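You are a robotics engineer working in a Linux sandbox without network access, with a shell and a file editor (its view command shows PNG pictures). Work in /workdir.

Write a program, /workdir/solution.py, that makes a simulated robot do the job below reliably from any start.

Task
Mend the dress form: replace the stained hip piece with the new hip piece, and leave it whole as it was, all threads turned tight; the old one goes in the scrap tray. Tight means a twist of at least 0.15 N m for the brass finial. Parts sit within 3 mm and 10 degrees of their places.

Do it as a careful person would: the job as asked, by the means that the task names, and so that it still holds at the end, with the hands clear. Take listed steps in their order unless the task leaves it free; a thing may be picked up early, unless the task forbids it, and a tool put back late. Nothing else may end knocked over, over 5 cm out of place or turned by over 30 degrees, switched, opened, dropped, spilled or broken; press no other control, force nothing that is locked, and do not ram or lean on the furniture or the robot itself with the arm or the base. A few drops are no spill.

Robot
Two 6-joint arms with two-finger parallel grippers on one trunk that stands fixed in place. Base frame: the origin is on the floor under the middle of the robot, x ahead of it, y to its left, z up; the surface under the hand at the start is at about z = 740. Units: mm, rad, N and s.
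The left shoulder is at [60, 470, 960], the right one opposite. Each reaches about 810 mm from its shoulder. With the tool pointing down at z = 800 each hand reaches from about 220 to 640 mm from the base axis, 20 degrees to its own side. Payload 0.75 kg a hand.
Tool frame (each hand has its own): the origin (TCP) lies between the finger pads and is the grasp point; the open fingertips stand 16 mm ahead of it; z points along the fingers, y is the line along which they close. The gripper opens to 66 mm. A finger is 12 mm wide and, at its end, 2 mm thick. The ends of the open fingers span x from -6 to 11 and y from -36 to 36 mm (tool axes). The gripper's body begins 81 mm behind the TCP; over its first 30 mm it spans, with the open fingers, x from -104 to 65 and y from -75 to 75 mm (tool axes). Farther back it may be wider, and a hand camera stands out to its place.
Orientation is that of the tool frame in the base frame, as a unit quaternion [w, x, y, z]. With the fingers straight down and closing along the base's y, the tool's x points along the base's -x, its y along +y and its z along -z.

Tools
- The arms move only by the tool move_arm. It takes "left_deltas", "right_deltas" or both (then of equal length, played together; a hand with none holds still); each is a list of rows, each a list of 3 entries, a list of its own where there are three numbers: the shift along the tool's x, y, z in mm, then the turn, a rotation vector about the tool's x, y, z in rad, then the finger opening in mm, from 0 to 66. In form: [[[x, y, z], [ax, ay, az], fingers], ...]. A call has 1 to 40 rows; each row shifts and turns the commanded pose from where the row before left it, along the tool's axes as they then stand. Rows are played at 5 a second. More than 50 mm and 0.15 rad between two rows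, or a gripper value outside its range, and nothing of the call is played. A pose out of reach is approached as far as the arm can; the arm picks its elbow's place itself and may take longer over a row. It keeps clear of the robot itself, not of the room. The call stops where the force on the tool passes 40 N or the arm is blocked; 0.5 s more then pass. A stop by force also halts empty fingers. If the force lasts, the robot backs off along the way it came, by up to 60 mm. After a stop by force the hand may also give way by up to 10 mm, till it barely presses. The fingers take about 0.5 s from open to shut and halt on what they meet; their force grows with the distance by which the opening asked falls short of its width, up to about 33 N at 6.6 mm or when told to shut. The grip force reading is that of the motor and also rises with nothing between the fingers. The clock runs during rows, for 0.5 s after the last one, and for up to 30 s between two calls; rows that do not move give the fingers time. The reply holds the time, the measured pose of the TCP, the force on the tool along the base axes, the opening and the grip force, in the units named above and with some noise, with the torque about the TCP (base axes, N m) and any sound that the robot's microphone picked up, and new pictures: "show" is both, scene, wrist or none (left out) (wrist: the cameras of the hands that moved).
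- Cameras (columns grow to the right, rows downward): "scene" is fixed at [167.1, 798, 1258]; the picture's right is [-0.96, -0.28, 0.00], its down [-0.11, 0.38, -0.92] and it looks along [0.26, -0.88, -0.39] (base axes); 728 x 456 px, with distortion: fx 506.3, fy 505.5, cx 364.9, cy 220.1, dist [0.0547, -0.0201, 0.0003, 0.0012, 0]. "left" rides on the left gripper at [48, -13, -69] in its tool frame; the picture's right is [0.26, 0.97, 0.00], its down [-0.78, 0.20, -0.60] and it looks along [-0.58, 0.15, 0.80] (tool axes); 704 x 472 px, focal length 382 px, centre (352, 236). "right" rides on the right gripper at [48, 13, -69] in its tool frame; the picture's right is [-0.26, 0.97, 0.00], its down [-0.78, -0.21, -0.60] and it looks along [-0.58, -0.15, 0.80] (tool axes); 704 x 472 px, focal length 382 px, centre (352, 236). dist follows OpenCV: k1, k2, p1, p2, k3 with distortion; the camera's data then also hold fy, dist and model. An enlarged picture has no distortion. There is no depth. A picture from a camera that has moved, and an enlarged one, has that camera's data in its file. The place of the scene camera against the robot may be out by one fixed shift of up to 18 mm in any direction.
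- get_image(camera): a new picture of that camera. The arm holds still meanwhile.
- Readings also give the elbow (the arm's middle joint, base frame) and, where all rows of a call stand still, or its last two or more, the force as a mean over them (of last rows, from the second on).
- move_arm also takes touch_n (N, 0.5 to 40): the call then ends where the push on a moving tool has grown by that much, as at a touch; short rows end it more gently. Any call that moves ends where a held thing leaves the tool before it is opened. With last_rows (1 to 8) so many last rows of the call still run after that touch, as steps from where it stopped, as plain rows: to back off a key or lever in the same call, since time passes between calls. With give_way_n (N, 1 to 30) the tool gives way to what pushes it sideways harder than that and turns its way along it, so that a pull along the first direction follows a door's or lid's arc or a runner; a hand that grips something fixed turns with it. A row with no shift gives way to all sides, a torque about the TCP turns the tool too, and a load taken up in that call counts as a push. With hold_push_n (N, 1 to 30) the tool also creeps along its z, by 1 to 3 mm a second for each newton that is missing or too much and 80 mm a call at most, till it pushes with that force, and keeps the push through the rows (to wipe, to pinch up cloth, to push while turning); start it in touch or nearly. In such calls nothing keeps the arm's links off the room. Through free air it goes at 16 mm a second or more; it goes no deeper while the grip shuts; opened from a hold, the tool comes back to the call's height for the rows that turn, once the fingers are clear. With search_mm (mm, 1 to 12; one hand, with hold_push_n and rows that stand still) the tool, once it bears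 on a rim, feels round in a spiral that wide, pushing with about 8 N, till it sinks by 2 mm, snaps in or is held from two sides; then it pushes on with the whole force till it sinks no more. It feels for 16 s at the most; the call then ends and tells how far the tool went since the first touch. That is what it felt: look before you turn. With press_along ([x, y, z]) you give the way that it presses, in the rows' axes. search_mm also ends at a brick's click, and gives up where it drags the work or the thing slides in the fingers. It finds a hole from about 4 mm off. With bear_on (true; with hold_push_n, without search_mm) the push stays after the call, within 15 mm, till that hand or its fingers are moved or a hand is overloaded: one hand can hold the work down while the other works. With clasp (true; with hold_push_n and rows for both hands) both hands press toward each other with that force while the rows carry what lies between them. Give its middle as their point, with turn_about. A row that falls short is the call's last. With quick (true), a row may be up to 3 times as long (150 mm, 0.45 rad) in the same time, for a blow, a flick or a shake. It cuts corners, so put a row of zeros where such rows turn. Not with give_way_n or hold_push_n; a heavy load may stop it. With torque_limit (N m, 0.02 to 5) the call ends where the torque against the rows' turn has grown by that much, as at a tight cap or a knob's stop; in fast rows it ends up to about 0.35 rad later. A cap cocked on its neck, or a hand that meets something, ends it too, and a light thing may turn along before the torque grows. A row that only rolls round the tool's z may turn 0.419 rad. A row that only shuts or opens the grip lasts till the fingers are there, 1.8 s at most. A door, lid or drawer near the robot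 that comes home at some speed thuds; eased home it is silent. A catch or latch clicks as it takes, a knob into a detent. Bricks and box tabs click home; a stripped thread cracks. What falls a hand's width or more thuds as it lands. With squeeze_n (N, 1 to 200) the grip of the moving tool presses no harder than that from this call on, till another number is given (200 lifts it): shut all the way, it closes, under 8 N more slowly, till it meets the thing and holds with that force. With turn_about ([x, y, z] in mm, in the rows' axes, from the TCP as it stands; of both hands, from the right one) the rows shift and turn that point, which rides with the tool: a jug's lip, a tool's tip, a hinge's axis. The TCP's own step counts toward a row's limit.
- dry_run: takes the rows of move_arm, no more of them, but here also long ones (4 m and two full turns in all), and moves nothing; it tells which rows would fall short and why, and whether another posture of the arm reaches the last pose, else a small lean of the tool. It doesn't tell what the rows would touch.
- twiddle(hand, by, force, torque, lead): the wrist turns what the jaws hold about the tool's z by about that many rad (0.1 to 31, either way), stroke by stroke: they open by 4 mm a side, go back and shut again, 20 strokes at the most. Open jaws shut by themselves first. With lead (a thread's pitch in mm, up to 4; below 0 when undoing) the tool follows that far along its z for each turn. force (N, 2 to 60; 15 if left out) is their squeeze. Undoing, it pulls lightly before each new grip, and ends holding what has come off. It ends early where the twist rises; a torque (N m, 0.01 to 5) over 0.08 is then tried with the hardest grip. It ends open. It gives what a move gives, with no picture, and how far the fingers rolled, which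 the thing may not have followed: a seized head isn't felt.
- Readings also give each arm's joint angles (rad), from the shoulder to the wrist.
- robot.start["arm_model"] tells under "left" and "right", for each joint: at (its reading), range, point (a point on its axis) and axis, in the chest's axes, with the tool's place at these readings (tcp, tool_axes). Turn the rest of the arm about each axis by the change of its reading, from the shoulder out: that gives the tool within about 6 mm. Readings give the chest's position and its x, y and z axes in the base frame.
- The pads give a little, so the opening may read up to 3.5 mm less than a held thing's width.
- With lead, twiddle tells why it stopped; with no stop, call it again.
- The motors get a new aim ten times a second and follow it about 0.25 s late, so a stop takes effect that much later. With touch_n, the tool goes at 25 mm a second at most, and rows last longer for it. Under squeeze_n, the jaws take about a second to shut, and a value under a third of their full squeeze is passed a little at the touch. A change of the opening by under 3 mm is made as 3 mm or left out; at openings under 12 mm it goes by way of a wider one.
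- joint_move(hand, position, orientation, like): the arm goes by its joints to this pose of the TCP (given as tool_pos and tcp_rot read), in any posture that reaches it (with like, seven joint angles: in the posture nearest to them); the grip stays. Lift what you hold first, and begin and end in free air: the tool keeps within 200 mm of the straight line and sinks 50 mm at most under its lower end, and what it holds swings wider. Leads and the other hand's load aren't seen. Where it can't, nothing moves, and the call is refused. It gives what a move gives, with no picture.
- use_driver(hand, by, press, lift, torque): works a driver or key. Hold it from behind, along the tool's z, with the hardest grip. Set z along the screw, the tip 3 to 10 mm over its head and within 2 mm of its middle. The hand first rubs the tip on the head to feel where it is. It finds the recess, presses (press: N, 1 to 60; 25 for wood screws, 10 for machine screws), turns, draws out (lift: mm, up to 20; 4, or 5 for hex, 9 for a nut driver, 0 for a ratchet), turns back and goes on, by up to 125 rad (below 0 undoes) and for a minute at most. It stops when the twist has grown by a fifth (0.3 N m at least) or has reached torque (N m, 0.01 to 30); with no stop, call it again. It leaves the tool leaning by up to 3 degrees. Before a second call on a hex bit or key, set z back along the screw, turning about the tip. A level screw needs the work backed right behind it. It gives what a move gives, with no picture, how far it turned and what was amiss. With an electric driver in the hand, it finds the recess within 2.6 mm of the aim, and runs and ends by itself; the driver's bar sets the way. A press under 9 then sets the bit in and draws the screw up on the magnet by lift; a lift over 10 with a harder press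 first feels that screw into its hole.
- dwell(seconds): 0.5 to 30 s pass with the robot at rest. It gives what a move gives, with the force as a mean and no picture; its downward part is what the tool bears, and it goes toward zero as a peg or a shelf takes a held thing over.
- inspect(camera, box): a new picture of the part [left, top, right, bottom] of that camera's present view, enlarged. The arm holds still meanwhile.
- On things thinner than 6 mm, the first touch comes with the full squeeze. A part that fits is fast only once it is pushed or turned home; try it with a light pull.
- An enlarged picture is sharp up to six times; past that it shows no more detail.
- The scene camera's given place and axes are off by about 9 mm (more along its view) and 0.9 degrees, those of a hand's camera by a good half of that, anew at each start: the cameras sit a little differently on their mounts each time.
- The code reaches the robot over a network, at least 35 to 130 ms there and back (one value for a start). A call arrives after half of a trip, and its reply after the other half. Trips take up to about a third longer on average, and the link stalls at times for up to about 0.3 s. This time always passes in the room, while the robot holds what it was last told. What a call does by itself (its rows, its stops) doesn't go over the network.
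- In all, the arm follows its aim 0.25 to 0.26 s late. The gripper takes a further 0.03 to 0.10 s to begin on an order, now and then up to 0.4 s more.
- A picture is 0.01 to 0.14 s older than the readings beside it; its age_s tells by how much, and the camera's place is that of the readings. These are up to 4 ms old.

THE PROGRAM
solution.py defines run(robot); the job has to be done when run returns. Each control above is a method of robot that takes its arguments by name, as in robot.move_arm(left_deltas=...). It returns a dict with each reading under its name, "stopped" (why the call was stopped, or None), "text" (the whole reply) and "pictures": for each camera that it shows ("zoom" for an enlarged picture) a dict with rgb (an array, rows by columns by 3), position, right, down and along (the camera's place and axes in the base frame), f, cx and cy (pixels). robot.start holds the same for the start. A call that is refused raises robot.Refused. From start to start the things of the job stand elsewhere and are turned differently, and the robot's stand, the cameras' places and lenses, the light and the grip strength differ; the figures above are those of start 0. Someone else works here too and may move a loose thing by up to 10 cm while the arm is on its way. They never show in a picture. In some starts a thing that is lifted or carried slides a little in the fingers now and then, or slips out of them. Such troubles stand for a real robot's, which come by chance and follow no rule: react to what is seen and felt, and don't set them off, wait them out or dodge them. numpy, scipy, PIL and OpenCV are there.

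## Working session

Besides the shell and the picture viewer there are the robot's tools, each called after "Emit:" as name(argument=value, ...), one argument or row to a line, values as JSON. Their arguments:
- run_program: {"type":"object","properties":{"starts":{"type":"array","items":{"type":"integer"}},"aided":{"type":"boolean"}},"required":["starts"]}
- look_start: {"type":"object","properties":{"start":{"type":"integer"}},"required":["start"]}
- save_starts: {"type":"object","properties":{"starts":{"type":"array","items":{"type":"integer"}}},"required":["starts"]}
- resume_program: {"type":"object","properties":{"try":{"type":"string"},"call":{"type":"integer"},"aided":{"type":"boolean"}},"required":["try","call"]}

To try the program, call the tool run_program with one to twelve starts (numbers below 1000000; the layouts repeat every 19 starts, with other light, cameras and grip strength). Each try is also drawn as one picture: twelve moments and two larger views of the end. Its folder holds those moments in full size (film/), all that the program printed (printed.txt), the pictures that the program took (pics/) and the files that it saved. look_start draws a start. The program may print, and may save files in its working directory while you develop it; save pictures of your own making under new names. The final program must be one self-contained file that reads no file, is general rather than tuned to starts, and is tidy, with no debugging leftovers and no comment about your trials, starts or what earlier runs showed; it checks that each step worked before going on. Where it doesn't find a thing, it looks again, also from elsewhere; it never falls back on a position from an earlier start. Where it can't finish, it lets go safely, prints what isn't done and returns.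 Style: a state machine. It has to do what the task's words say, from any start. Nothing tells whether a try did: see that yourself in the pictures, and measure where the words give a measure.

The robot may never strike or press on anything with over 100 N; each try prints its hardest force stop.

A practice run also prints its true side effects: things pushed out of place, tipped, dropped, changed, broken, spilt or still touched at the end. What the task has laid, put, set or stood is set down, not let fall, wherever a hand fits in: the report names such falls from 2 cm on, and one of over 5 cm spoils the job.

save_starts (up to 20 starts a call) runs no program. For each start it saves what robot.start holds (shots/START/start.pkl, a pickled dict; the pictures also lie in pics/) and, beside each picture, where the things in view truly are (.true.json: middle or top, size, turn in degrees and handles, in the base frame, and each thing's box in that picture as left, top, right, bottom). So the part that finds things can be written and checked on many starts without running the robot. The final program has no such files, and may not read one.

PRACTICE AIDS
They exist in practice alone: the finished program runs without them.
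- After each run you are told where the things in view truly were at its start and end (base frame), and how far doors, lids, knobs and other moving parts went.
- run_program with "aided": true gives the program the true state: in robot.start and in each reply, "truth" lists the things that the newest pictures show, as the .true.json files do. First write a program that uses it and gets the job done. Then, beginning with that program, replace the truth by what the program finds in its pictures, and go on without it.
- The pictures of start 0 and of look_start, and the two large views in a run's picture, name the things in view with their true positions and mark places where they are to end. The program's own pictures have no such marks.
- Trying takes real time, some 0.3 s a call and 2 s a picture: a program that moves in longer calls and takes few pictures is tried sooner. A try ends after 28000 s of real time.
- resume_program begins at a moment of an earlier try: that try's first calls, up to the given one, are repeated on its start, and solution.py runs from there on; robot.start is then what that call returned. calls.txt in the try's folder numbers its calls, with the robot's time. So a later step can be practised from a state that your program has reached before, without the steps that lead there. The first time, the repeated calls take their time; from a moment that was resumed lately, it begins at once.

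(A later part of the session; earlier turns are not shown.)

```bash
cd /workdir && ls && wc -l src/*.py && cat src/g_scene.py
```

```text
dev
mont.py
pics
runs
shots
snap
solution.py
src
start0
v
   267 src/a_head.py
   288 src/b_shapes.py
   191 src/c_calib.py
   193 src/d_fit.py
   139 src/e_plan.py
   209 src/f_arm.py
   403 src/g_scene.py
   184 src/h_reach.py
   465 src/i_hands.py
   161 src/j_job.py
  2500 total


# ------------------------------------------------------------------ the scene

# Postures of the left arm, high over the table; the right arm mirrors them.
HOME = np.array([0.0, -0.51, 1.87, 0.0, 1.5, 0.3])
SURVEY = np.array([[0.0, -0.51, 1.87, 0.22, 1.64, 1.34], [0.28, 0.47, 0.82, -0.83, 1.69, -2.09],
                   [0.09, -0.19, 1.53, -0.74, 1.94, -0.53], [-1.0, -0.14, 1.66, 0.07, 1.47, -1.24],
                   [-1.14, 0.08, 1.43, 0.8, 1.92, 0.79], [-1.04, -0.14, 1.6, 0.37, 0.95, 2.47],
                   [-0.39, 0.11, 1.41, 0.08, 1.35, 2.46], [-0.29, -0.64, 2.0, 0.35, 1.37, 1.5]])
WORK_AREA = np.array([(160.0, -650.0), (800.0, 650.0)])
HOVER, LIFT = 28.0, 50.0  # a part's height over the stud, and over the table, when it is carried off
SEEN, CLEARLY_SEEN = 0.3, 0.55  # shares of a thing's marks that lie on edges
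GATES = (80, 40, 16, 6, 2)  # px by which matched picture points may be off, as the calibration gets better
OWN_EYE = 0.25  # a hand is that much surer of its own camera's place than of the other's


class Lost(Trouble):
    """A thing is not where it was thought to be."""

    def __init__(self, body):
        super().__init__(f"the {body.name} is not where it was")
        self.body = body


class Hopeless(Trouble):
    """Trying again is unlikely to help."""


class Part(Body):
    """A piece of the form, with heights of its foot over the stand's.

    It has to find its way on at entry, slides down to rest, and belongs at seat.
    Toppled, it lies turned one way or the other by one of the falls.
    """

    def __init__(self, name, shape, grips, falls, entry, rest, seat=None):
        super().__init__(name, shape)
        self.grips, self.entry, self.rest, self.seat = grips, entry, rest, seat or rest
        self.lies = [rot_exp(side * np.radians(fall)) for fall in falls for side in (1, -1)]

    def turns(self):
        """The turns after which it looks the same."""
        return np.arange(0, 6.28, max(self.shape.period, np.pi / 12))

    def doubt(self, shift, rise, tilt, yaw):
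        """The turn of a round part on its end doesn't show, and is left alone."""
        return spread(shift, rise, tilt, yaw if self.shape.period or abs(self.pose.R[2, 2]) < 0.85 else 0.0)


class Grip:
    """A tool pose in a part's axes, with the width between the pads and how little it is liked."""

    PAD, SQUEEZE = np.array([1.5, 0.0, 10.0]), 28.0

    def __init__(self, height, azimuth, dip, width, penalty=0.0):
        R = aim(azimuth, dip)
        self.pose = Pose(height * UP - R @ self.PAD, R)
        self.dip, self.width, self.penalty = dip, width, penalty
        self.stands_up = azimuth % 90 == 0 and 25 < dip < 56
        self.opening = min(width + 20.0, OPEN)
        self.backoff = 45.0 if width < 35 else 75.0

    def as_held(self, carry):
        grip = copy.copy(self)
        grip.pose = carry.inv()
        return grip


def grips(*kinds):
    """Each kind gives the pads' height on the part, their width there, azimuths, dips and a penalty."""
    return [Grip(height, azimuth, dip, width, penalty + 10 * k)
            for height, width, azimuths, dips, penalty in kinds for azimuth in azimuths for k, dip in enumerate(dips)]


# Grips that a part's symmetry repeats are listed once. The dearer ones are for parts that have fallen over.
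FALLEN = (33, 50, 15, -5, -25, -48)
HIP_GRIPS = grips((30, 53, [0], (33, 28, 39), 0), (48, 46, [0], (20, 47, 14, 53), 60), (38, 50, [0], (60, 75, 90), 40),
                  (30, 53, [0], FALLEN[2:], 900), (56, 60, [90], FALLEN, 1000), (56, 58, [68, 112], FALLEN, 1100))
BUST_GRIPS = grips((13, 43, [0, 180], (38, 44), 0), (13, 44, [0, 180], (51, 58), 100), (13, 43, [0, 180], FALLEN, 900),
                   (13, 61, [90, 270], FALLEN, 1000), (13, 60, [68, 112, 248, 292], FALLEN, 1100))
RING_GRIPS = grips((8, 30.5, [90], [90], 0), (9.3, 30.5, [90], [72], 10), (10, 30.5, [90], [62], 30),
                   (7, 30.5, [90], FALLEN, 1000))
FINIAL_GRIPS = grips((16.5, 24, [90], (90, 72, 62), 0), (16.5, 24, [90], (*FALLEN, -135), 400))


def mirrored(arm, q):
    return q * np.where([1, 0, 0, 1, 0, 1], arm.chain.side, 1.0)


def awkwardness(q):
    """A cost for postures near a joint's limit, a straight elbow or a straight wrist."""
    room = np.minimum(q - JOINT_LOW, JOINT_HIGH - q)
    return 300 * (np.maximum(0.3 - room, 0).sum() + max(0.7 - q[2], 0) / 2 + 2 * max(0.45 - abs(q[4]), 0))


class Scene:
    """What is known of the things on the table, and the moves and looks that keep it known."""

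    def __init__(self, rig):
        self.rig, self.floor, self.table_top = rig, TABLE_Z, None
        hip = hip_shape()
        self.stand, self.leaflet = Body("stand", stand_shape()), Body("leaflet", leaflet_shape())
        self.tray, self.board = Body("scrap tray", tray_shape()), Body("spare part board", board_shape())
        self.old, self.new = (Part(name, hip, HIP_GRIPS, [(99, 0, 0), (0, 106, 0)], STUD_TOP, 48.0)
                              for name in ("stained hip piece", "new hip piece"))
        self.bust = Part("bust piece", bust_shape(), BUST_GRIPS, [(90, 0, 0)], STUD_TOP, 110.0)
        self.ring = Part("neck ring", ring_shape(), RING_GRIPS, [(90, 0, 0)], POST_TOP, 198.0)
        self.finial = Part("finial", finial_shape(), FINIAL_GRIPS, [(90, 0, 0)], STUD_TOP, 214.0, 208.0)
        self.stack = {part: part.seat for part in (self.old, self.bust, self.ring, self.finial)}
        self.bodies = [self.leaflet, self.stand, self.tray, self.board, self.new, *self.stack]

    # ---- what is where

    def carrier(self, body):
        """The stand and the parts that are seated on it count as one."""
        return self.stand if body in self.stack else body

    def whole(self, body):
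        """The body as pictures show it."""
        if self.carrier(body) is not self.stand:
            return body
        layers = [(self.stand.shape, 0.0)] + [(part.shape, round(2 * z) / 2) for part, z in self.stack.items()]
        return Body(self.stand.name, stacked(*layers), self.stand.pose)

    def others(self, *bodies):
        apart = [self.carrier(body) for body in bodies]
        return [self.whole(b) for b in self.bodies if b.pose and b not in apart and b not in self.stack]

    def put(self, body, pose):
        if self.carrier(body) is self.stand:
            self.stand.pose = pose
            for part, z in self.stack.items():
                part.pose = pose and pose.raised(z)
            return
        body.pose = pose
        for arm in self.rig.arms:
            if arm.held is body:
                arm.hold(body)

    def on_post(self, pose):
        x, y, z = self.stand.pose.inv()(pose.p)
        return np.hypot(x, y) < 12 and z > 40

    def rise(self, pose):
        """How far a part has to be lifted from there before it can be carried."""
        return max(self.stand.pose.p[2] + STUD_TOP + HOVER - pose.p[2], 0.0) if self.on_post(pose) else LIFT

    def height(self, part):
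        return part.pose.p[2] - self.stand.pose.p[2]

    def seated(self, part):
        """Whether a part is all the way down on the post, and the right way round."""
        turned = part.shape.period and abs(wrap(part.pose.yaw() - self.stand.pose.yaw(), part.shape.period)) > 0.5
        return self.on_post(part.pose) and -4 < self.height(part) - part.seat < part.rest - part.seat + 3 and not turned

    def mount(self, part):
        """Counts a part to the form if it is seated."""
        if self.seated(part):
            self.stack[part] = np.clip(self.height(part), part.seat, part.rest)
            self.put(self.stand, self.stand.pose)

    def in_tray(self, part):
        corners = self.tray.pose.inv()(part.corners)
        return np.abs(corners[:, :2]).max() < 86 and corners[:, 2].min() < 9

    # ---- getting about

    def space(self, arm, without=(), other_home=False):
        other = self.rig.other(arm)
        balls = [arm_points(other.chain, mirrored(other, HOME) if other_home else other.q, other.opening)]
        balls += [padded(b.pose(b.shape.skin), 0.0) for b in self.bodies if b.pose and b not in (*without, arm.held)]
        unseen = max((b.shape.height + 12 for b in self.bodies if b.pose is None), default=0.0)
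        return Space(arm.chain, self.floor + unseen, np.concatenate(balls))

    def route(self, arm, q):
        return self.space(arm).route(arm.q, q, max(arm.opening, arm.jaws), arm.load)

    def go(self, arm, q, show=False):
        for _ in range(3):
            way = self.route(arm, q)
            if way is None:
                raise Trouble(f"the {arm.hand} arm finds no free way")
            legs = zip([arm.q, *way], way)
            with contextlib.suppress(OutOfReach):
                arm.follow([q for a, b in legs for q in eased(a, b, arm.chain, 0.6 if arm.held else 1.0)], show=show)
            if travel(arm.q, q) < 20:
                return
        raise Trouble(f"the {arm.hand} arm doesn't get where it should")

    def go_home(self, arm):
        """If the way is barred, the other arm goes first."""
        for mover in (arm, self.rig.other(arm), arm):
            home = mirrored(mover, HOME)
            if travel(mover.q, home) > 20 and self.route(mover, home):
                self.go(mover, home)
            if travel(arm.q, mirrored(arm, HOME)) <= 20:
                return
        raise Trouble(f"the {arm.hand} arm can't get out of the way")

    def nearer(self, point):
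        """The nearer of the free arms."""
        return min(self.rig.arms, key=lambda arm: (bool(arm.held), np.linalg.norm(point - arm.chain.shoulder)))

    # ---- looking

    def survey(self):
        """Pictures of the whole table from both hands."""
        views = []
        for arm in self.rig.arms:
            self.go_home(self.rig.other(arm))
            for q in SURVEY:
                self.go(arm, mirrored(arm, q), show=True)
                views.append(arm.look())
        return views

    def vantage(self, arm, target, size, distance, elevation, unlike=(), apart=60.0):
        """Takes the camera to a free view of a ball round the target, some degrees apart from earlier eyes."""
        options, sights = [], [unit(target - eye) for eye in unlike]
        for dip, roll in itertools.product((elevation, min(elevation + 20, 70)), (0, 75, -75)):
            looking = arm.chain.looking(dip, roll)
            tries = [(aim(azimuth, dip)[:, 2], Pose(R=rot_z(np.radians(azimuth))) @ looking, farther)
                     for azimuth in range(0, 360, 15) for farther in (0, 60, 140)]
            poses = [pose.shifted(target - (distance + farther) * way) for way, pose, farther in tries]
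            for k, q in arm.chain.postures(poses):
                way, _, farther = tries[k]
                alike = sum(max(apart - np.degrees(np.arccos(min(abs(way @ sight), 1))), 0) for sight in sights)
                cost = 3 * farther + 6 * (dip - elevation) + 25 * alike + awkwardness(q) + 0.25 * travel(arm.q, q)
                options.append((cost, target - (distance + farther) * way, q))
        space = self.space(arm)
        for _, eye, q in sorted(options, key=lambda option: option[0]):
            if (space.clearance(q, OPEN) > 22 and not space.blocks(eye, target + size * unit(eye - target))
                    and space.route(arm.q, q, OPEN)):
                arm.jaws = OPEN
                return self.go(arm, q, show=True)
        raise Trouble(f"the {arm.hand} arm finds no place to look from")

    def look_round(self, arm, target, size, distance, elevation, count, apart=60.0, enlarged=True):
        views = []
        for _ in range(count):
            self.vantage(arm, target, size, distance, elevation, [v.camera.p for v in views], apart)
            views.append(arm.close_up(cube(target, size)) if enlarged else arm.look())
        return views

    def fit(self, spreads, views, reach, view_spread=1.0):
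        """Moves the bodies to where the views show them. The first must be seen; the others may be hidden."""
        wholes = {body: self.whole(body) for body in spreads}
        fit = Fit({wholes[body]: spreads[body] for body in spreads}, views, self.others(*spreads), reach, view_spread)
        for k, (body, whole) in enumerate(wholes.items()):
            if fit.score(whole) < SEEN and (k == 0 or fit.in_sight(whole)):
                raise Lost(body)
        for body, whole in wholes.items():
            self.put(body, fit.pose(whole))

    def attitudes(self, body):
        """Groups of ways in which a thing may rest: the likeliest first, and for a part all others at the end."""
        shape = self.whole(body).shape
        step = np.clip(20 / shape.radius, 0.13, 0.35)

        def turns(period, step):
            return rot_z(np.arange(0, max(period, step), step))

        def turned(period, lies, heights=(0,)):
            return [shape.resting(yaw @ R, self.floor + z) for R in lies for z in heights for yaw in turns(period, step)]

        if not isinstance(self.whole(body), Part):
            return [turned(shape.period, [np.eye(3)])]
        leaning = [rot_exp(0.26 * level(azimuth)) for azimuth in range(0, 360, 60)]
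        anyhow = [rot_y(tilt) @ spin for tilt in np.radians(range(20, 180, 20))
                  for spin in turns(shape.period, 0.35 / np.sin(tilt))]
        return [turned(shape.period, [np.eye(3)], (0, 12)) + turned(shape.period, leaning),
                turned(shape.period or np.pi, body.lies, (0, 10)) + turned(shape.period, [rot_y(np.pi)], (0, 12)),
                turned(2 * np.pi, anyhow, [2])]

    def mistaken(self, body, guess, views):
        """Whether what was found is the other hip piece."""
        if body not in (self.old, self.new):
            return False
        share = stain_share(guess, views, self.others(self.old, self.new))
        return share < 0.01 if body is self.old else share > 0.04

    def find(self, body, views, around=None, within=170.0):
        """Searches the views for a thing, round a place or all over the table; tells whether it is there."""
        area = WORK_AREA if around is None else (around[:2] - within, around[:2] + within)
        shape, others = self.whole(body).shape, self.others(body)
        tall = [other for other in others if other not in (self.tray, self.board)]
        doubt = spread(6, 5, 7, 12) if isinstance(self.whole(body), Part) else spread(10, 2, 0, 10)
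        attitudes, hits = self.attitudes(body), []

        def guesses():
            yield [body.pose] if body.pose else []
            for group in attitudes[:2]:
                yield scan(shape, group, area, views, tall)
            places = np.array([pose(shape.middle) for _, pose in hits])
            for k, place in enumerate(places[:4] if attitudes[2:] else ()):
                if np.linalg.norm(places[:k] - place, axis=1).min(initial=np.inf) > 20:
                    yield scan(shape, attitudes[2], (place - shape.radius / 2, place + shape.radius / 2), views, tall, 1, 5)

        for poses in guesses():
            for guess in (Body(body.name, shape, pose) for pose in poses):
                fit = Fit({guess: doubt}, views, others, np.clip(shape.radius / 8, 6, 25))
                if not self.mistaken(body, guess.at(fit.pose(guess)), views):
                    hits.append((fit.score(guess), fit.pose(guess)))
            hits.sort(key=lambda hit: -hit[0])
            if hits and hits[0][0] > CLEARLY_SEEN:
                break
        if not hits or hits[0][0] < SEEN:
            return False
        self.put(body, hits[0][1])
        return True

    def locate(self, body):
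        """Takes a close look at a thing from two sides, which also settles how a loose part lies."""
        whole = self.whole(body)
        arm = self.nearer(whole.middle)
        self.go_home(self.rig.other(arm))
        loose, radius = isinstance(whole, Part), whole.shape.radius
        views = self.look_round(arm, whole.middle, 10 + 1.1 * radius, 280, 45, 2)
        if loose and not self.find(body, views, whole.middle, radius):
            raise Lost(body)
        if whole is self.bust:
            self.face_front(body, views, spread(3, 3, 4, 4))
        self.fit({body: spread(5, 4, 6, 8) if loose else spread(5, 2, 0, 6)}, views, 8)

    def search(self, body):
        """Looks for a thing round its last place, then all over the table, then in each quarter of it."""
        before = body.pose
        places = [np.r_[before.p[:2], self.floor]] if before else []
        places += [None] + [np.array([x, y, self.floor]) for y in (130, -130, 390, -390) for x in (300, 500)]
        try:
            for place in places:
                self.put(body, None)
                if self.find(body, self.views_of(place), place):
                    if body is self.stand and before and np.cos(body.pose.yaw() - before.yaw()) < 0:
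                        self.put(body, body.pose.spun(np.pi))
                    with contextlib.suppress(Lost):
                        return self.locate(body)
            raise Hopeless(f"the {body.name} is nowhere to be seen")
        finally:
            self.put(body, body.pose or before)

    def views_of(self, place):
        """Pictures of the table round a place or, with none given, of all of it."""
        if place is None:
            return self.survey()
        arm = self.nearer(place)
        self.go_home(self.rig.other(arm))
        return self.look_round(arm, place, 130, 330, 55, 4, 30, enlarged=False)

    def explore(self):
        """Calibrates the arms and finds all things."""
        calibration, views = Calibration(arm.chain for arm in self.rig.arms), []

        def calibrate(more, gates):
            views.extend(more)
            for view in more:
                calibration.add(view)
            return calibration.solve(gates)

        views_at_start = [arm.look() for arm in self.rig.arms]
        if calibrate(views_at_start + self.survey(), GATES) < 150 and calibrate(self.survey(), GATES) < 150:
            raise Trouble("the pictures show too little to calibrate the arms")
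        for body in (self.leaflet, self.stand, self.tray, self.board, self.new):
            near = self.board.pose.p if body is self.new else None
            if not self.find(body, views, near, 135):
                self.search(body)
        close = []
        for arm in self.rig.arms:
            self.go_home(self.rig.other(arm))
            close += self.look_round(arm, self.whole(self.stand).middle, 70, 260, 12, 4, 22, enlarged=False)
        calibrate(close, GATES[-3:])
        self.face_front(self.stand, close, spread(5, 3, 0, 6))
        self.floor = self.stand.pose.p[2]
        for body in (self.leaflet, self.tray, self.board):
            body.pose = body.pose.raised(self.floor - body.pose.p[2])
            self.fit({body: spread(5, 0.1, 0, 2)}, views, 8)
        self.fit({self.new: spread(5, 3, 2, 2)}, views, 8)
        self.find_table(views)

    def find_table(self, views):
        """The lowest and highest x and y of the top: what all fits of its edges agree on, and all that bears things."""
        shape, others, tops = table_shape(), self.others(), []
        for pose in scan(shape, [Pose(self.floor * UP)], ((450, -250), (780, 250)), views, others):
            guess = Body("table", shape, pose)
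            fit = Fit({guess: spread(10, 0.1, 0, 1)}, views, others, 20)
            if fit.score(guess) > 0.7 * SEEN:
                tops.append(guess.at(fit.pose(guess)).corners[:, :2])
        sure = [body.corners[:, :2] for body in (self.stand, self.tray, self.board)]
        if tops:
            sure.append([np.max([top.min(0) for top in tops], axis=0), np.min([top.max(0) for top in tops], axis=0)])
        self.table_top = np.concatenate(sure).min(0), np.concatenate(sure).max(0)

    def face_front(self, body, views, doubt):
        """Fits the bust, or the form with it, both ways round and keeps the better."""
        whole, found = self.whole(body), []
        for turn in (0.0, np.pi):
            guess = whole.at(whole.pose.spun(turn))
            fit = Fit({guess: doubt}, views, self.others(body), 8)
            found.append((fit.score(guess), fit.pose(guess)))
        score, pose = max(found, key=lambda hit: hit[0])
        if score < SEEN:
            raise Lost(body)
        self.put(body, pose)
```

```bash
cd /workdir && cat src/j_job.py
```

```text
# ------------------------------------------------------------------ the job

class State(enum.Enum):
    EXPLORE = enum.auto()
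    DECIDE = enum.auto()
    UNSCREW = enum.auto()
    TAKE = enum.auto()
    PUT = enum.auto()
    TIGHTEN = enum.auto()
    INSPECT = enum.auto()
    RECOVER = enum.auto()
    GIVE_UP = enum.auto()
    DONE = enum.auto()


class Job:
    """The state machine. Each state is a method that returns the next; trouble leads to RECOVER."""

    PATIENCE, MOST_STATES = 14, 150

    def __init__(self, robot):
        self.rig = Rig(robot)
        self.scene = Scene(self.rig)
        self.hands = Hands(self.scene)
        self.explored = self.tight = False
        self.part, self.missing = None, []
        self.troubles = self.setbacks = 0
        self.mishaps = (Trouble, robot.Refused, ValueError)

    def run(self, state=State.EXPLORE):
        for count in itertools.count():
            if state is State.DONE:
                return
            try:
                state = getattr(self, state.name.lower())() if count < self.MOST_STATES else self.give_up()
            except self.mishaps as trouble:
                print(f"{state.name}: {trouble}")
                self.troubles += self.PATIENCE / 2 if isinstance(trouble, Hopeless) else 1
                self.setbacks += 1
                if isinstance(trouble, Lost):
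                    self.miss(trouble.body)
                state = State.RECOVER if self.troubles < self.PATIENCE else State.GIVE_UP

    def miss(self, body):
        if body not in self.missing:
            self.missing.append(body)

    def reach(self, part):
        """Plans for a part; after setbacks in a row, other ways than the best are tried."""
        return Reach(self.scene, part, whim=120 * max(self.setbacks - 1, 0))

    def explore(self):
        self.scene.explore()
        self.explored = True
        return State.DECIDE

    def decide(self):
        """Picks the next step from where the parts are."""
        scene = self.scene
        if any(arm.held for arm in self.rig.arms):
            return State.PUT
        if scene.on_post(scene.old.pose):
            if scene.finial in scene.stack:
                return State.UNSCREW
            parts = (scene.finial, scene.ring, scene.bust, scene.old)
            self.part = next(part for part in parts if scene.on_post(part.pose))
            return State.TAKE
        if not scene.in_tray(scene.old):
            self.part = scene.old
            return State.TAKE
        parts = (scene.new, scene.bust, scene.ring, scene.finial)
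        self.part = next((part for part in parts if part not in scene.stack), None)
        if self.part:
            return State.TAKE
        return State.INSPECT if self.tight else State.TIGHTEN

    def unscrew(self):
        with Wrench(self.hands) as wrench:
            wrench.unscrew()
        self.hands.check_hold(wrench.arm)
        return State.PUT

    def take(self):
        self.hands.take(self.part, self.reach(self.part).way_to_take())
        return State.PUT

    def put(self):
        arm = next(arm for arm in self.rig.arms if arm.held)
        access = self.reach(arm.held).way_to_put(arm, self.hands.grip)
        if self.scene.on_post(access.place):
            self.hands.thread(access)
        else:
            self.hands.set_down(access)
        self.setbacks = 0
        return State.DECIDE

    def tighten(self):
        scene, finial = self.scene, self.scene.finial
        with Wrench(self.hands) as wrench:
            twist = wrench.tighten()
        self.hands.view_seat(finial, wrench.helper)
        gap = scene.height(finial) - finial.seat
        if twist < TIGHT or gap > 1.2:
            raise Trouble(f"the finial stands {gap:.1f} mm off its seat at a twist of {twist:.2f} N m")
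        self.tight = True
        print(f"The finial is tightened to {twist:.2f} N m.")
        return State.DECIDE

    def inspect(self):
        scene = self.scene
        scene.locate(scene.old)
        scene.locate(scene.stand)
        if not scene.in_tray(scene.old):
            return State.DECIDE
        for arm in self.rig.arms:
            scene.go_home(arm)
        print("The dress form is mended and the stained hip piece is in the scrap tray.")
        return State.DONE

    def recover(self):
        """Gets the hands clear, puts down what is held badly and finds again what is missing."""
        hands, unsure = self.hands, []
        for arm in self.rig.arms:
            if arm.held:
                self.miss(arm.held)
                if not hands.holds_well(arm):
                    unsure.append(arm)
        for arm in sorted(self.rig.arms, key=lambda arm: -arm.tool.p[2]):
            hands.get_clear(arm)
        for arm in unsure:
            hands.abandon(arm)
        self.missing = [body for body in self.missing if all(arm.held is not body for arm in self.rig.arms)]
        if not self.explored:
            self.missing.clear()
            return State.EXPLORE
        self.missing.sort(key=lambda body: self.scene.carrier(body) is not self.scene.stand)
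        while self.missing:
            hands.seek(self.missing[0])
            self.missing.pop(0)
        return State.DECIDE

    def give_up(self):
        """Sets down what is held, draws the hands back and tells what is left to do."""
        scene, hands = self.scene, self.hands
        for step in (hands.get_clear, hands.abandon, scene.go_home):
            for arm in self.rig.arms:
                with contextlib.suppress(*self.mishaps):
                    step(arm)
        steps = [(self.explored and scene.in_tray(scene.old), "the stained hip piece is not in the tray")]
        steps += [(part in scene.stack, f"the {part.name} is not on the form")
                  for part in (scene.new, scene.bust, scene.ring, scene.finial)]
        steps += [(self.tight, "the finial has not been tightened")]
        steps += [(False, f"the {body.name} was not found again") for body in self.missing]
        print("Not done:", "; ".join(words for done, words in steps if not done) or "the last check failed")
        return State.DONE


def run(robot):
    Job(robot).run()
```

```bash
cd /workdir && cat src/i_hands.py
```

```text
# ---------------------------------------------------------- handling parts

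class Hands:
    """Takes parts, sets them down and threads them on the post."""

    def __init__(self, scene):
        self.scene, self.rig = scene, scene.rig
        self.grip, self.fumbles = None, 0

    def glance(self, arm, part, shift, turn):
        """Corrects a part's pose, or that of the form it sits on, by the arm's own camera."""
        doubt = part.doubt(shift, shift / 2, turn / 2, turn)
        if part in self.scene.stack:
            doubt = spread(shift, shift / 4, 0, turn * bool(part.shape.period))
        view = arm.close_up(cube(part.middle, part.shape.radius + 8 + shift))
        self.scene.fit({part: doubt}, [view], 2 * shift, OWN_EYE)

    def lookout(self, access):
        """Where the hand would come down lower than a loose part is tall, joint angles for a look from farther off."""
        chain, space = access.arm.chain, self.scene.space(access.arm)
        backed = chain.true_pose(access.backed)
        if not self.scene.on_post(access.place):
            for distance in (70, 45):
                path = trace(chain, between(backed, backed.backed(distance), 25), access.backed, 0.06)
                if path and space.clearance(path[-1], access.grip.opening) > 10:
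                    return path[-1:]
        return []

    def take(self, part, access):
        scene, arm, grip = self.scene, access.arm, access.grip
        turn = (part.pose.inv() @ access.place).yaw()

        def at_part():
            return part.pose.spun(turn) @ grip.pose

        scene.go_home(self.rig.other(arm))
        arm.jaws = grip.opening
        for q in self.lookout(access) + [access.backed]:
            scene.go(arm, q)
            self.glance(arm, part, 4.0, 4.0)
        arm.settle(at_part().backed(grip.backoff), within=2.0, tries=2)
        arm.glide(at_part(), step=8)
        self.glance(arm, part, 2.0, 2.0)
        arm.settle(at_part(), within=1.2, focus=Grip.PAD, tries=4)
        arm.set_jaws(0, squeeze_n=Grip.SQUEEZE)
        if abs(arm.opening - grip.width) > 3 + 0.1 * grip.width:
            raise Lost(part)
        self.hold(arm, part, part.pose.spun(turn), grip)
        self.lift(arm)
        self.check_hold(arm)

    def hold(self, arm, part, pose, grip):
        self.scene.stack.pop(part, None)
        part.pose, self.grip, self.fumbles = pose, grip, 0
        arm.hold(part)

    def lift(self, arm):
        """Straight up, off the post or off the table."""
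        goal = arm.tool.raised(self.scene.rise(arm.held.pose))
        arm.glide(goal, step=5, free=False)
        if arm.tool.p[2] < goal.p[2] - 12:
            raise Trouble(f"the {arm.held.name} doesn't come up")

    def still_holds(self, arm):
        return arm.jaws == 0 and arm.opening > 0.6 * self.grip.width

    def check_hold(self, arm):
        """Finds how the part lies in the fingers now, for it may have slid or swung."""
        part, scene = arm.held, self.scene
        if not self.still_holds(arm):
            raise Lost(part)
        view = arm.close_up(cube(part.middle, part.shape.radius + 14))
        pads, across, found = arm.tool(Grip.PAD), arm.tool.R[:, 1], []
        sinking = unit(across * across[2] - UP)
        for slide, swing in itertools.product((0, 5, -5, 11), np.radians((0, 8, -8, 17, -17, 28, -28))):
            slip = Pose(pads + slide * sinking, rot_exp(swing * across)) @ Pose(-pads)
            guess = copy.copy(part)
            guess.pose = slip @ part.pose
            fit = Fit({guess: guess.doubt(3, 3, 4, 5)}, [view], scene.others(part), 6, OWN_EYE)
            found.append((fit.score(guess) - (0.08 if found else 0.0), fit.pose(guess)))
            if found[-1][0] > SEEN + 0.2:
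                break
        score, pose = max(found, key=lambda hit: hit[0])
        if score < SEEN:
            raise Lost(part)
        scene.put(part, pose)

    def holds_well(self, arm):
        """After trouble: tells whether the part shows in the fingers and this hold hasn't failed too often."""
        self.fumbles += 1
        try:
            self.check_hold(arm)
        except Lost:
            return False
        return self.fumbles < 3

    def sink(self, arm, goal, step=2):
        """Down to a pose, pushing lightly if the tool lags; tells whether it got there."""
        for lead in (0, 3, 6):
            arm.glide(goal.raised(-lead), step=step, free=False)
            gap = arm.tool.p[2] - goal.p[2]
            if gap < 1.5 or gap + lead > 8:
                break
        return gap < 1.5

    def lower(self, arm, goal):
        """Down till the part bears on what is under it."""
        self.sink(arm, goal.raised(-1.5))
        arm.relax()

    def release(self, arm):
        arm.held = None
        arm.set_jaws(self.grip.opening)
        self.draw_back(arm, self.grip.backoff)

    def draw_back(self, arm, distance):
        """Back along the fingers, as much of the distance as the arm can."""
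        paths = (trace(arm.chain, between(arm.tool, arm.tool.backed(share * distance), 8), arm.q, 0.0)
                 for share in (1.0, 0.75, 0.5, 0.3, 0.15))
        with contextlib.suppress(OutOfReach):
            arm.follow(next(filter(None, paths), [arm.q]), free=False)

    def set_down(self, access):
        scene, arm, part = self.scene, access.arm, access.arm.held
        scene.go_home(self.rig.other(arm))
        scene.go(arm, access.lifted)
        if scene.in_tray(part.at(access.place)):
            self.check_tray(self.rig.other(arm))
        self.check_hold(arm)
        goal = access.place @ arm.carry.inv()
        arm.glide(goal.raised(7), step=6)
        arm.settle(goal.raised(7), within=2.5, tries=2)
        self.lower(arm, goal)
        self.release(arm)
        part.pose = access.place
        self.glance(arm, part, 4.0, 5.0)

    def abandon(self, arm):
        """Sets down by touch alone what the hand holds."""
        if arm.held:
            access = Reach(self.scene, arm.held).way_to_park(arm, self.grip)
            self.scene.go_home(self.rig.other(arm))
            self.scene.go(arm, access.lifted)
            goal = access.place @ arm.carry.inv()
            for above in range(40, -20, -4):
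                if not self.sink(arm, goal.raised(above)):
                    break
            arm.relax()
            self.release(arm)

    def check_tray(self, watcher):
        tray, before = self.scene.tray, self.scene.tray.corners
        views = self.scene.look_round(watcher, tray.middle, 150, 380, 35, 1)
        self.scene.fit({tray: spread(3, 0.1, 0, 1.5)}, views, 8)
        if np.abs(tray.corners - before).max() > 6:
            raise Trouble("the scrap tray has moved")

    def thread(self, access):
        """Puts the part on the post while the other hand's camera watches."""
        scene, arm, part = self.scene, access.arm, access.arm.held
        watcher, turn = self.rig.other(arm), (scene.stand.pose.inv() @ access.place).yaw()

        def at(height):
            return scene.stand.pose.raised(height).spun(turn) @ arm.carry.inv()

        def watch():
            points = np.r_[part.corners, [part.pose.p - 35 * UP]]
            view = watcher.close_up(cube(points[:, None], 8))
            scene.fit({part: part.doubt(1.0, 1.0, 1.5, 1.5), scene.stand: spread(0.5, 0.5, 0, 0.3)}, [view], 4)

        def line_up(above):
            for _ in range(3):
                arm.settle(at(above), within=0.6, focus=arm.carry.p, weights=np.array([1, 1, 0.3, 25, 25, 10]), tries=4)
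                watch()
                if np.linalg.norm((part.pose.p - scene.stand.pose.p)[:2]) < 0.9:
                    break

        scene.go_home(watcher)
        scene.go(arm, access.lifted)
        self.check_hold(arm)
        size = part.shape.height / 2 + 40
        views = scene.look_round(watcher, scene.stand.pose([0, 0, POST_TOP - 25 + size]), size, 190, 8, 2)
        scene.fit({part: part.doubt(3, 3, 3, 3), scene.stand: spread(4, 2, 0, 3)}, views, 8)
        arm.glide(at(STUD_TOP + 6), step=5)
        if part.entry < STUD_TOP:
            arm.glide(at(part.entry + 5), step=4, free=False)
        line_up(part.entry + 5)
        steps = [part.entry - 6] + [z for z in (POST_TOP - 8, 160, 120, 80) if part.rest + 5 < z < part.entry]
        misses = 0
        while steps:
            if self.sink(arm, at(steps[0]), step=2 if steps[0] > 190 else 4):
                steps.pop(0)
                continue
            misses += 1
            if misses > 5:
                raise Trouble(f"the {part.name} doesn't go on the post")
            arm.glide(at(scene.height(part) + 6), step=2, free=False)
            watch()
            line_up(scene.height(part))
        if scene.height(part) > part.rest + 8:
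            arm.glide(at(part.rest + 4), step=4, free=False)
        self.lower(arm, at(part.rest))
        if scene.height(part) > part.rest + 2.5:
            self.view_seat(part, watcher)
        if scene.height(part) > part.rest + 2.5:
            raise Trouble(f"the {part.name} sticks on the post")
        self.release(arm)
        self.view_seat(part, watcher)

    def view_seat(self, part, arm):
        """Finds from the side how a part sits on what is under it."""
        scene = self.scene
        try:
            views = scene.look_round(arm, part.middle - 10 * UP, part.shape.radius + 20, 190, 12, 1)
            scene.stack.pop(part, None)
            if part is scene.bust and self.rig.other(arm).held is not part:
                scene.face_front(part, views, part.doubt(1.5, 3, 2, 4))
            scene.fit({part: part.doubt(1.5, 3, 2, 4), scene.stand: spread(2, 1, 0, 2)}, views, 6)
        finally:
            if self.rig.other(arm).held is not part:
                scene.mount(part)

    def find_on_post(self, part):
        """Tells whether a part is down on the post."""
        scene = self.scene
        arm = scene.nearer(scene.stand.pose.p)
        turn = np.pi * (np.cos(part.pose.yaw() - scene.stand.pose.yaw()) < 0)
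        scene.go_home(self.rig.other(arm))
        for height in dict.fromkeys((scene.stack.get(part, part.rest), part.rest, part.seat)):
            part.pose = scene.stand.pose.raised(height).spun(turn)
            with contextlib.suppress(Lost):
                self.view_seat(part, arm)
                return True
            scene.stack.pop(part, None)
        return False

    def seek(self, body):
        """Finds a lost thing again. A part that was over the post may have slid down it."""
        scene = self.scene
        if scene.carrier(body) is scene.stand:
            scene.search(scene.stand)
            body = max(scene.stack, key=scene.stack.get, default=None)
        if body and not (isinstance(body, Part) and scene.on_post(body.pose) and self.find_on_post(body)):
            scene.search(body)

    def get_clear(self, arm):
        """After trouble: lifts what is still held, unless it is seated; else opens and draws back."""
        scene, part = self.scene, arm.held
        if part and self.still_holds(arm) and not scene.seated(part):
            if scene.space(arm).clearance(arm.q, arm.opening, arm.load) < 12:
                self.lift(arm)
            return
        arm.held = None
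        if part:
            scene.mount(part)
        if arm.jaws == 0:
            arm.relax()
            arm.set_jaws(min(arm.opening + 22, OPEN) if arm.opening > 12 else 45)
        if scene.space(arm).clearance(arm.q, arm.opening) < 20:
            self.draw_back(arm, 60)


# -------------------------------------------------------- turning the finial

TIGHT, TIGHTENED_TO = 0.15, 0.22
PITCH, HARDEST = 1.0, 200


class Wrench:
    """One hand steadies the stand while the other turns the finial, stroke by stroke."""

    SPREAD_JAWS, PRESS = 30.0, 22.0
    CLEAR_JAWS, WIDTH, PADS_AT, BEAR_DOWN = 38.0, 24.0, 16.5, 5.0

    def __init__(self, hands):
        self.hands, self.scene, self.finial = hands, hands.scene, hands.scene.finial
        self.arm = self.scene.nearer(self.scene.stand.pose.p)
        self.helper = self.scene.rig.other(self.arm)
        self.height = self.scene.stack[self.finial]
        self.azimuth = self.low = self.high = self.natural = heading(self.scene.stand.pose.p - self.arm.chain.shoulder)
        self.grip = self.anchor = self.stance = self.pressed_at = None
        self.views = []

    def __enter__(self):
        scene, arm = self.scene, self.arm
        scene.go_home(arm)
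        self.steady()
        backed = self.choose_sweep()
        arm.jaws = self.CLEAR_JAWS
        scene.go(arm, backed)
        self.look()
        self.measure(4.0)
        arm.settle(self.pose(self.azimuth).backed(30), within=2.0, tries=2)
        arm.glide(self.pose(self.azimuth), step=6)
        return self

    def __exit__(self, trouble, *_):
        if trouble is None:
            if not self.arm.held:
                self.swing(self.natural)
                self.hands.draw_back(self.arm, 30)
            self.ease_off(70)

    def on_base(self, azimuth, dip):
        """The tool pose with both fingertips on the stand's base."""
        R = aim(azimuth, dip)
        return Pose(self.scene.stand.pose.p - 43 * level(azimuth) + 17 * UP - R @ [9, 0, 15.5], R)

    def steady(self):
        """Picks the side from which the helping hand comes, and puts it on the base."""
        scene, helper = self.scene, self.helper
        space, options = scene.space(helper), []
        natural = heading(scene.stand.pose.p - helper.chain.shoulder)
        for off, dip in itertools.product(range(-70, 71, 10), (31, 35)):
            above = self.on_base(natural + off, dip).raised(10)
            for _, q in helper.chain.postures([above]):
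                back = trace(helper.chain, between(above, above.backed(70), 25), q, 0.06)
                gap = min(space.clearance(step, self.SPREAD_JAWS) for step in [q] + back) if back else 0
                if gap > 3:
                    cost = awkwardness(q) + awkwardness(back[-1]) + abs(off) + 15 * max(12 - gap, 0)
                    options.append((cost, (natural + off, dip), back[-1]))
        if not options:
            raise Trouble("no hand can steady the stand")
        _, self.stance, backed = min(options, key=lambda option: option[0])
        helper.jaws = self.SPREAD_JAWS
        scene.go(helper, backed, show=True)
        scene.fit({scene.stand: spread(4, 1, 0, 2)}, [helper.look()], 8)
        self.press()

    def press(self):
        helper, touching = self.helper, self.on_base(*self.stance)
        helper.glide(touching.raised(10), step=8)
        helper.settle(touching.raised(10), within=2.0, tries=2)
        helper.glide(touching, step=3, free=False)
        helper.follow(helper.line(touching, 2), free=False, push=-self.PRESS * UP)
        self.pressed_at = self.scene.stand.pose.p

    def ease_off(self, distance):
        self.helper.relax()
        self.helper.glide(self.helper.tool.raised(4), step=2, free=False)
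        self.hands.draw_back(self.helper, distance)

    def axes(self, azimuth, height):
        return Pose(self.scene.stand.pose([0, 0, height]), rot_z(np.radians(azimuth)))

    def pose(self, azimuth):
        return self.axes(azimuth, self.height) @ self.anchor

    def choose_sweep(self):
        """Picks the grip and the azimuths between which the hand swings; returns joint angles to start from."""
        chain, space = self.arm.chain, self.scene.space(self.arm, [self.finial])

        def posture(pose):
            found = [q for _, q in chain.postures([pose]) if q[4] > 0.3 and q[2] > 0.5 and abs(q[5]) < 1.9]
            return found[0] if found and space.clearance(found[0], self.CLEAR_JAWS) > 3 else None

        def works(grip, azimuth, *heights):
            return all(posture(self.axes(azimuth, z) @ grip.pose) is not None for z in heights)

        def limit(grip, step):
            azimuth = self.azimuth
            while works(grip, azimuth + step, self.finial.seat, STUD_TOP + 7):
                azimuth += step
            return azimuth

        grips = [Grip(self.PADS_AT, 0, dip, self.WIDTH) for dip in (90, 80, 72, 62)]
        sweeps = [(grip, limit(grip, -10), limit(grip, 10)) for grip in grips
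                  if works(grip, self.azimuth, STUD_TOP + HOVER)]
        if not sweeps:
            raise Trouble("the finial is out of reach")
        self.grip, self.low, self.high = max(sweeps, key=lambda s: min(s[2] - s[1], 170) + 2 * s[0].dip)
        self.anchor = self.grip.pose
        return posture(self.pose(self.azimuth).backed(30))

    def look(self):
        self.views = self.views[-1:] + [self.arm.close_up(cube(self.finial.pose.p, 32))]

    def measure(self, shift=2.5):
        """Finds the form, and then its axis by the finial alone, for the ring and the bust have play."""
        scene, finial = self.scene, self.finial
        rise = 1.0 if len(self.views) > 1 else 0.3
        scene.fit({scene.stand: spread(shift, rise, 0, 1.5)}, self.views, 2 * shift, OWN_EYE)
        alone = Fit({finial: spread(1, rise, 0.5, 0)}, self.views, (), 2.0, OWN_EYE)
        if alone.score(finial) > SEEN:
            scene.put(scene.stand, scene.stand.pose.shifted((alone.pose(finial).p - finial.pose.p) * [1, 1, 0]))

    def swing(self, azimuth, **options):
        """Round the finial, or with it: then the hand follows the thread and bears down a little."""
        turning = self.arm.jaws == 0 and not self.arm.held
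        if turning:
            self.height += (azimuth - self.azimuth) / 360 * PITCH
            self.height = self.scene.stack[self.finial] = np.clip(self.height, self.finial.seat, self.finial.rest)
            self.scene.put(self.scene.stand, self.scene.stand.pose)
        count = int(abs(azimuth - self.azimuth) / 7) + 1
        poses = [self.pose(a) for a in np.linspace(self.azimuth, azimuth, count + 1)[1:]]
        path = trace(self.arm.chain, poses, self.arm.q)
        if path is None:
            raise Trouble("the hand can't swing round the finial")
        self.azimuth = azimuth
        self.arm.follow(path, free=not turning, push=-self.BEAR_DOWN * turning * UP, **options)

    def grasp(self, azimuth):
        self.swing(azimuth)
        self.look()
        self.measure()
        if np.linalg.norm((self.scene.stand.pose.p - self.pressed_at)[:2]) > 6:
            self.ease_off(16)
            self.press()
            self.look()
            self.measure()
        self.arm.settle(self.pose(azimuth), within=1.0, focus=Grip.PAD, weights=np.array([1, 1, 0.5, 22, 22, 10]), tries=3)
        self.arm.set_jaws(0, squeeze_n=HARDEST)
        if abs(self.arm.opening - self.WIDTH) > 4:
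            raise Trouble("the fingers miss the finial")
        self.anchor = self.axes(azimuth, self.height).inv() @ self.arm.tool

    def let_go(self):
        self.arm.relax()
        self.arm.set_jaws(self.CLEAR_JAWS)
        self.anchor = self.grip.pose
        self.look()

    def comes_up(self):
        """A light pull tells whether the thread has let go; if so the hand now holds the finial."""
        before = self.arm.tool
        self.arm.glide(before.raised(8), step=3, free=False)
        if self.arm.tool.p[2] < before.p[2] + 3.5:
            self.arm.glide(before, step=3, free=False)
            return False
        self.hands.hold(self.arm, self.finial, self.arm.tool @ before.inv() @ self.finial.pose, self.grip)
        return True

    def unscrew(self):
        """Turns the finial till it is free, and lifts it off."""
        turns_left = (self.finial.rest - self.height) / PITCH + 0.35
        while turns_left > -6:
            self.grasp(self.low)
            if turns_left < (self.natural - self.low) / 360:
                self.swing(self.natural)
                if self.comes_up():
                    self.hands.lift(self.arm)
                    return
            self.swing(self.high)
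            self.let_go()
            turns_left -= (self.high - self.low) / 360
        raise Trouble("the finial doesn't come loose")

    def tighten(self):
        """Turns till the twist is there or the pads keep slipping; returns the twist beyond the wrist's own friction."""
        readings, twist, firm = [], 0.0, 0
        for _ in range(int(14 * 360 / (self.high - self.low))):
            self.grasp(self.high)
            recent = [0.0] * 4
            while self.azimuth > self.low + 1 and twist < TIGHTENED_TO and firm < 30:
                self.swing(max(self.azimuth - (5 if max(recent[-3:]) > 0.09 else 25), self.low), relax=False)
                readings.append(-self.arm.twist / np.sin(np.radians(self.grip.dip)))
                recent.append(readings[-1] - np.clip(np.median(readings), 0.0, 0.07))
                twist = max(twist, np.percentile(recent[-9:], 75))
                firm += min(recent[-2:]) > 0.11
            self.let_go()
            if twist >= TIGHTENED_TO or firm >= 30:
                break
        return twist
```

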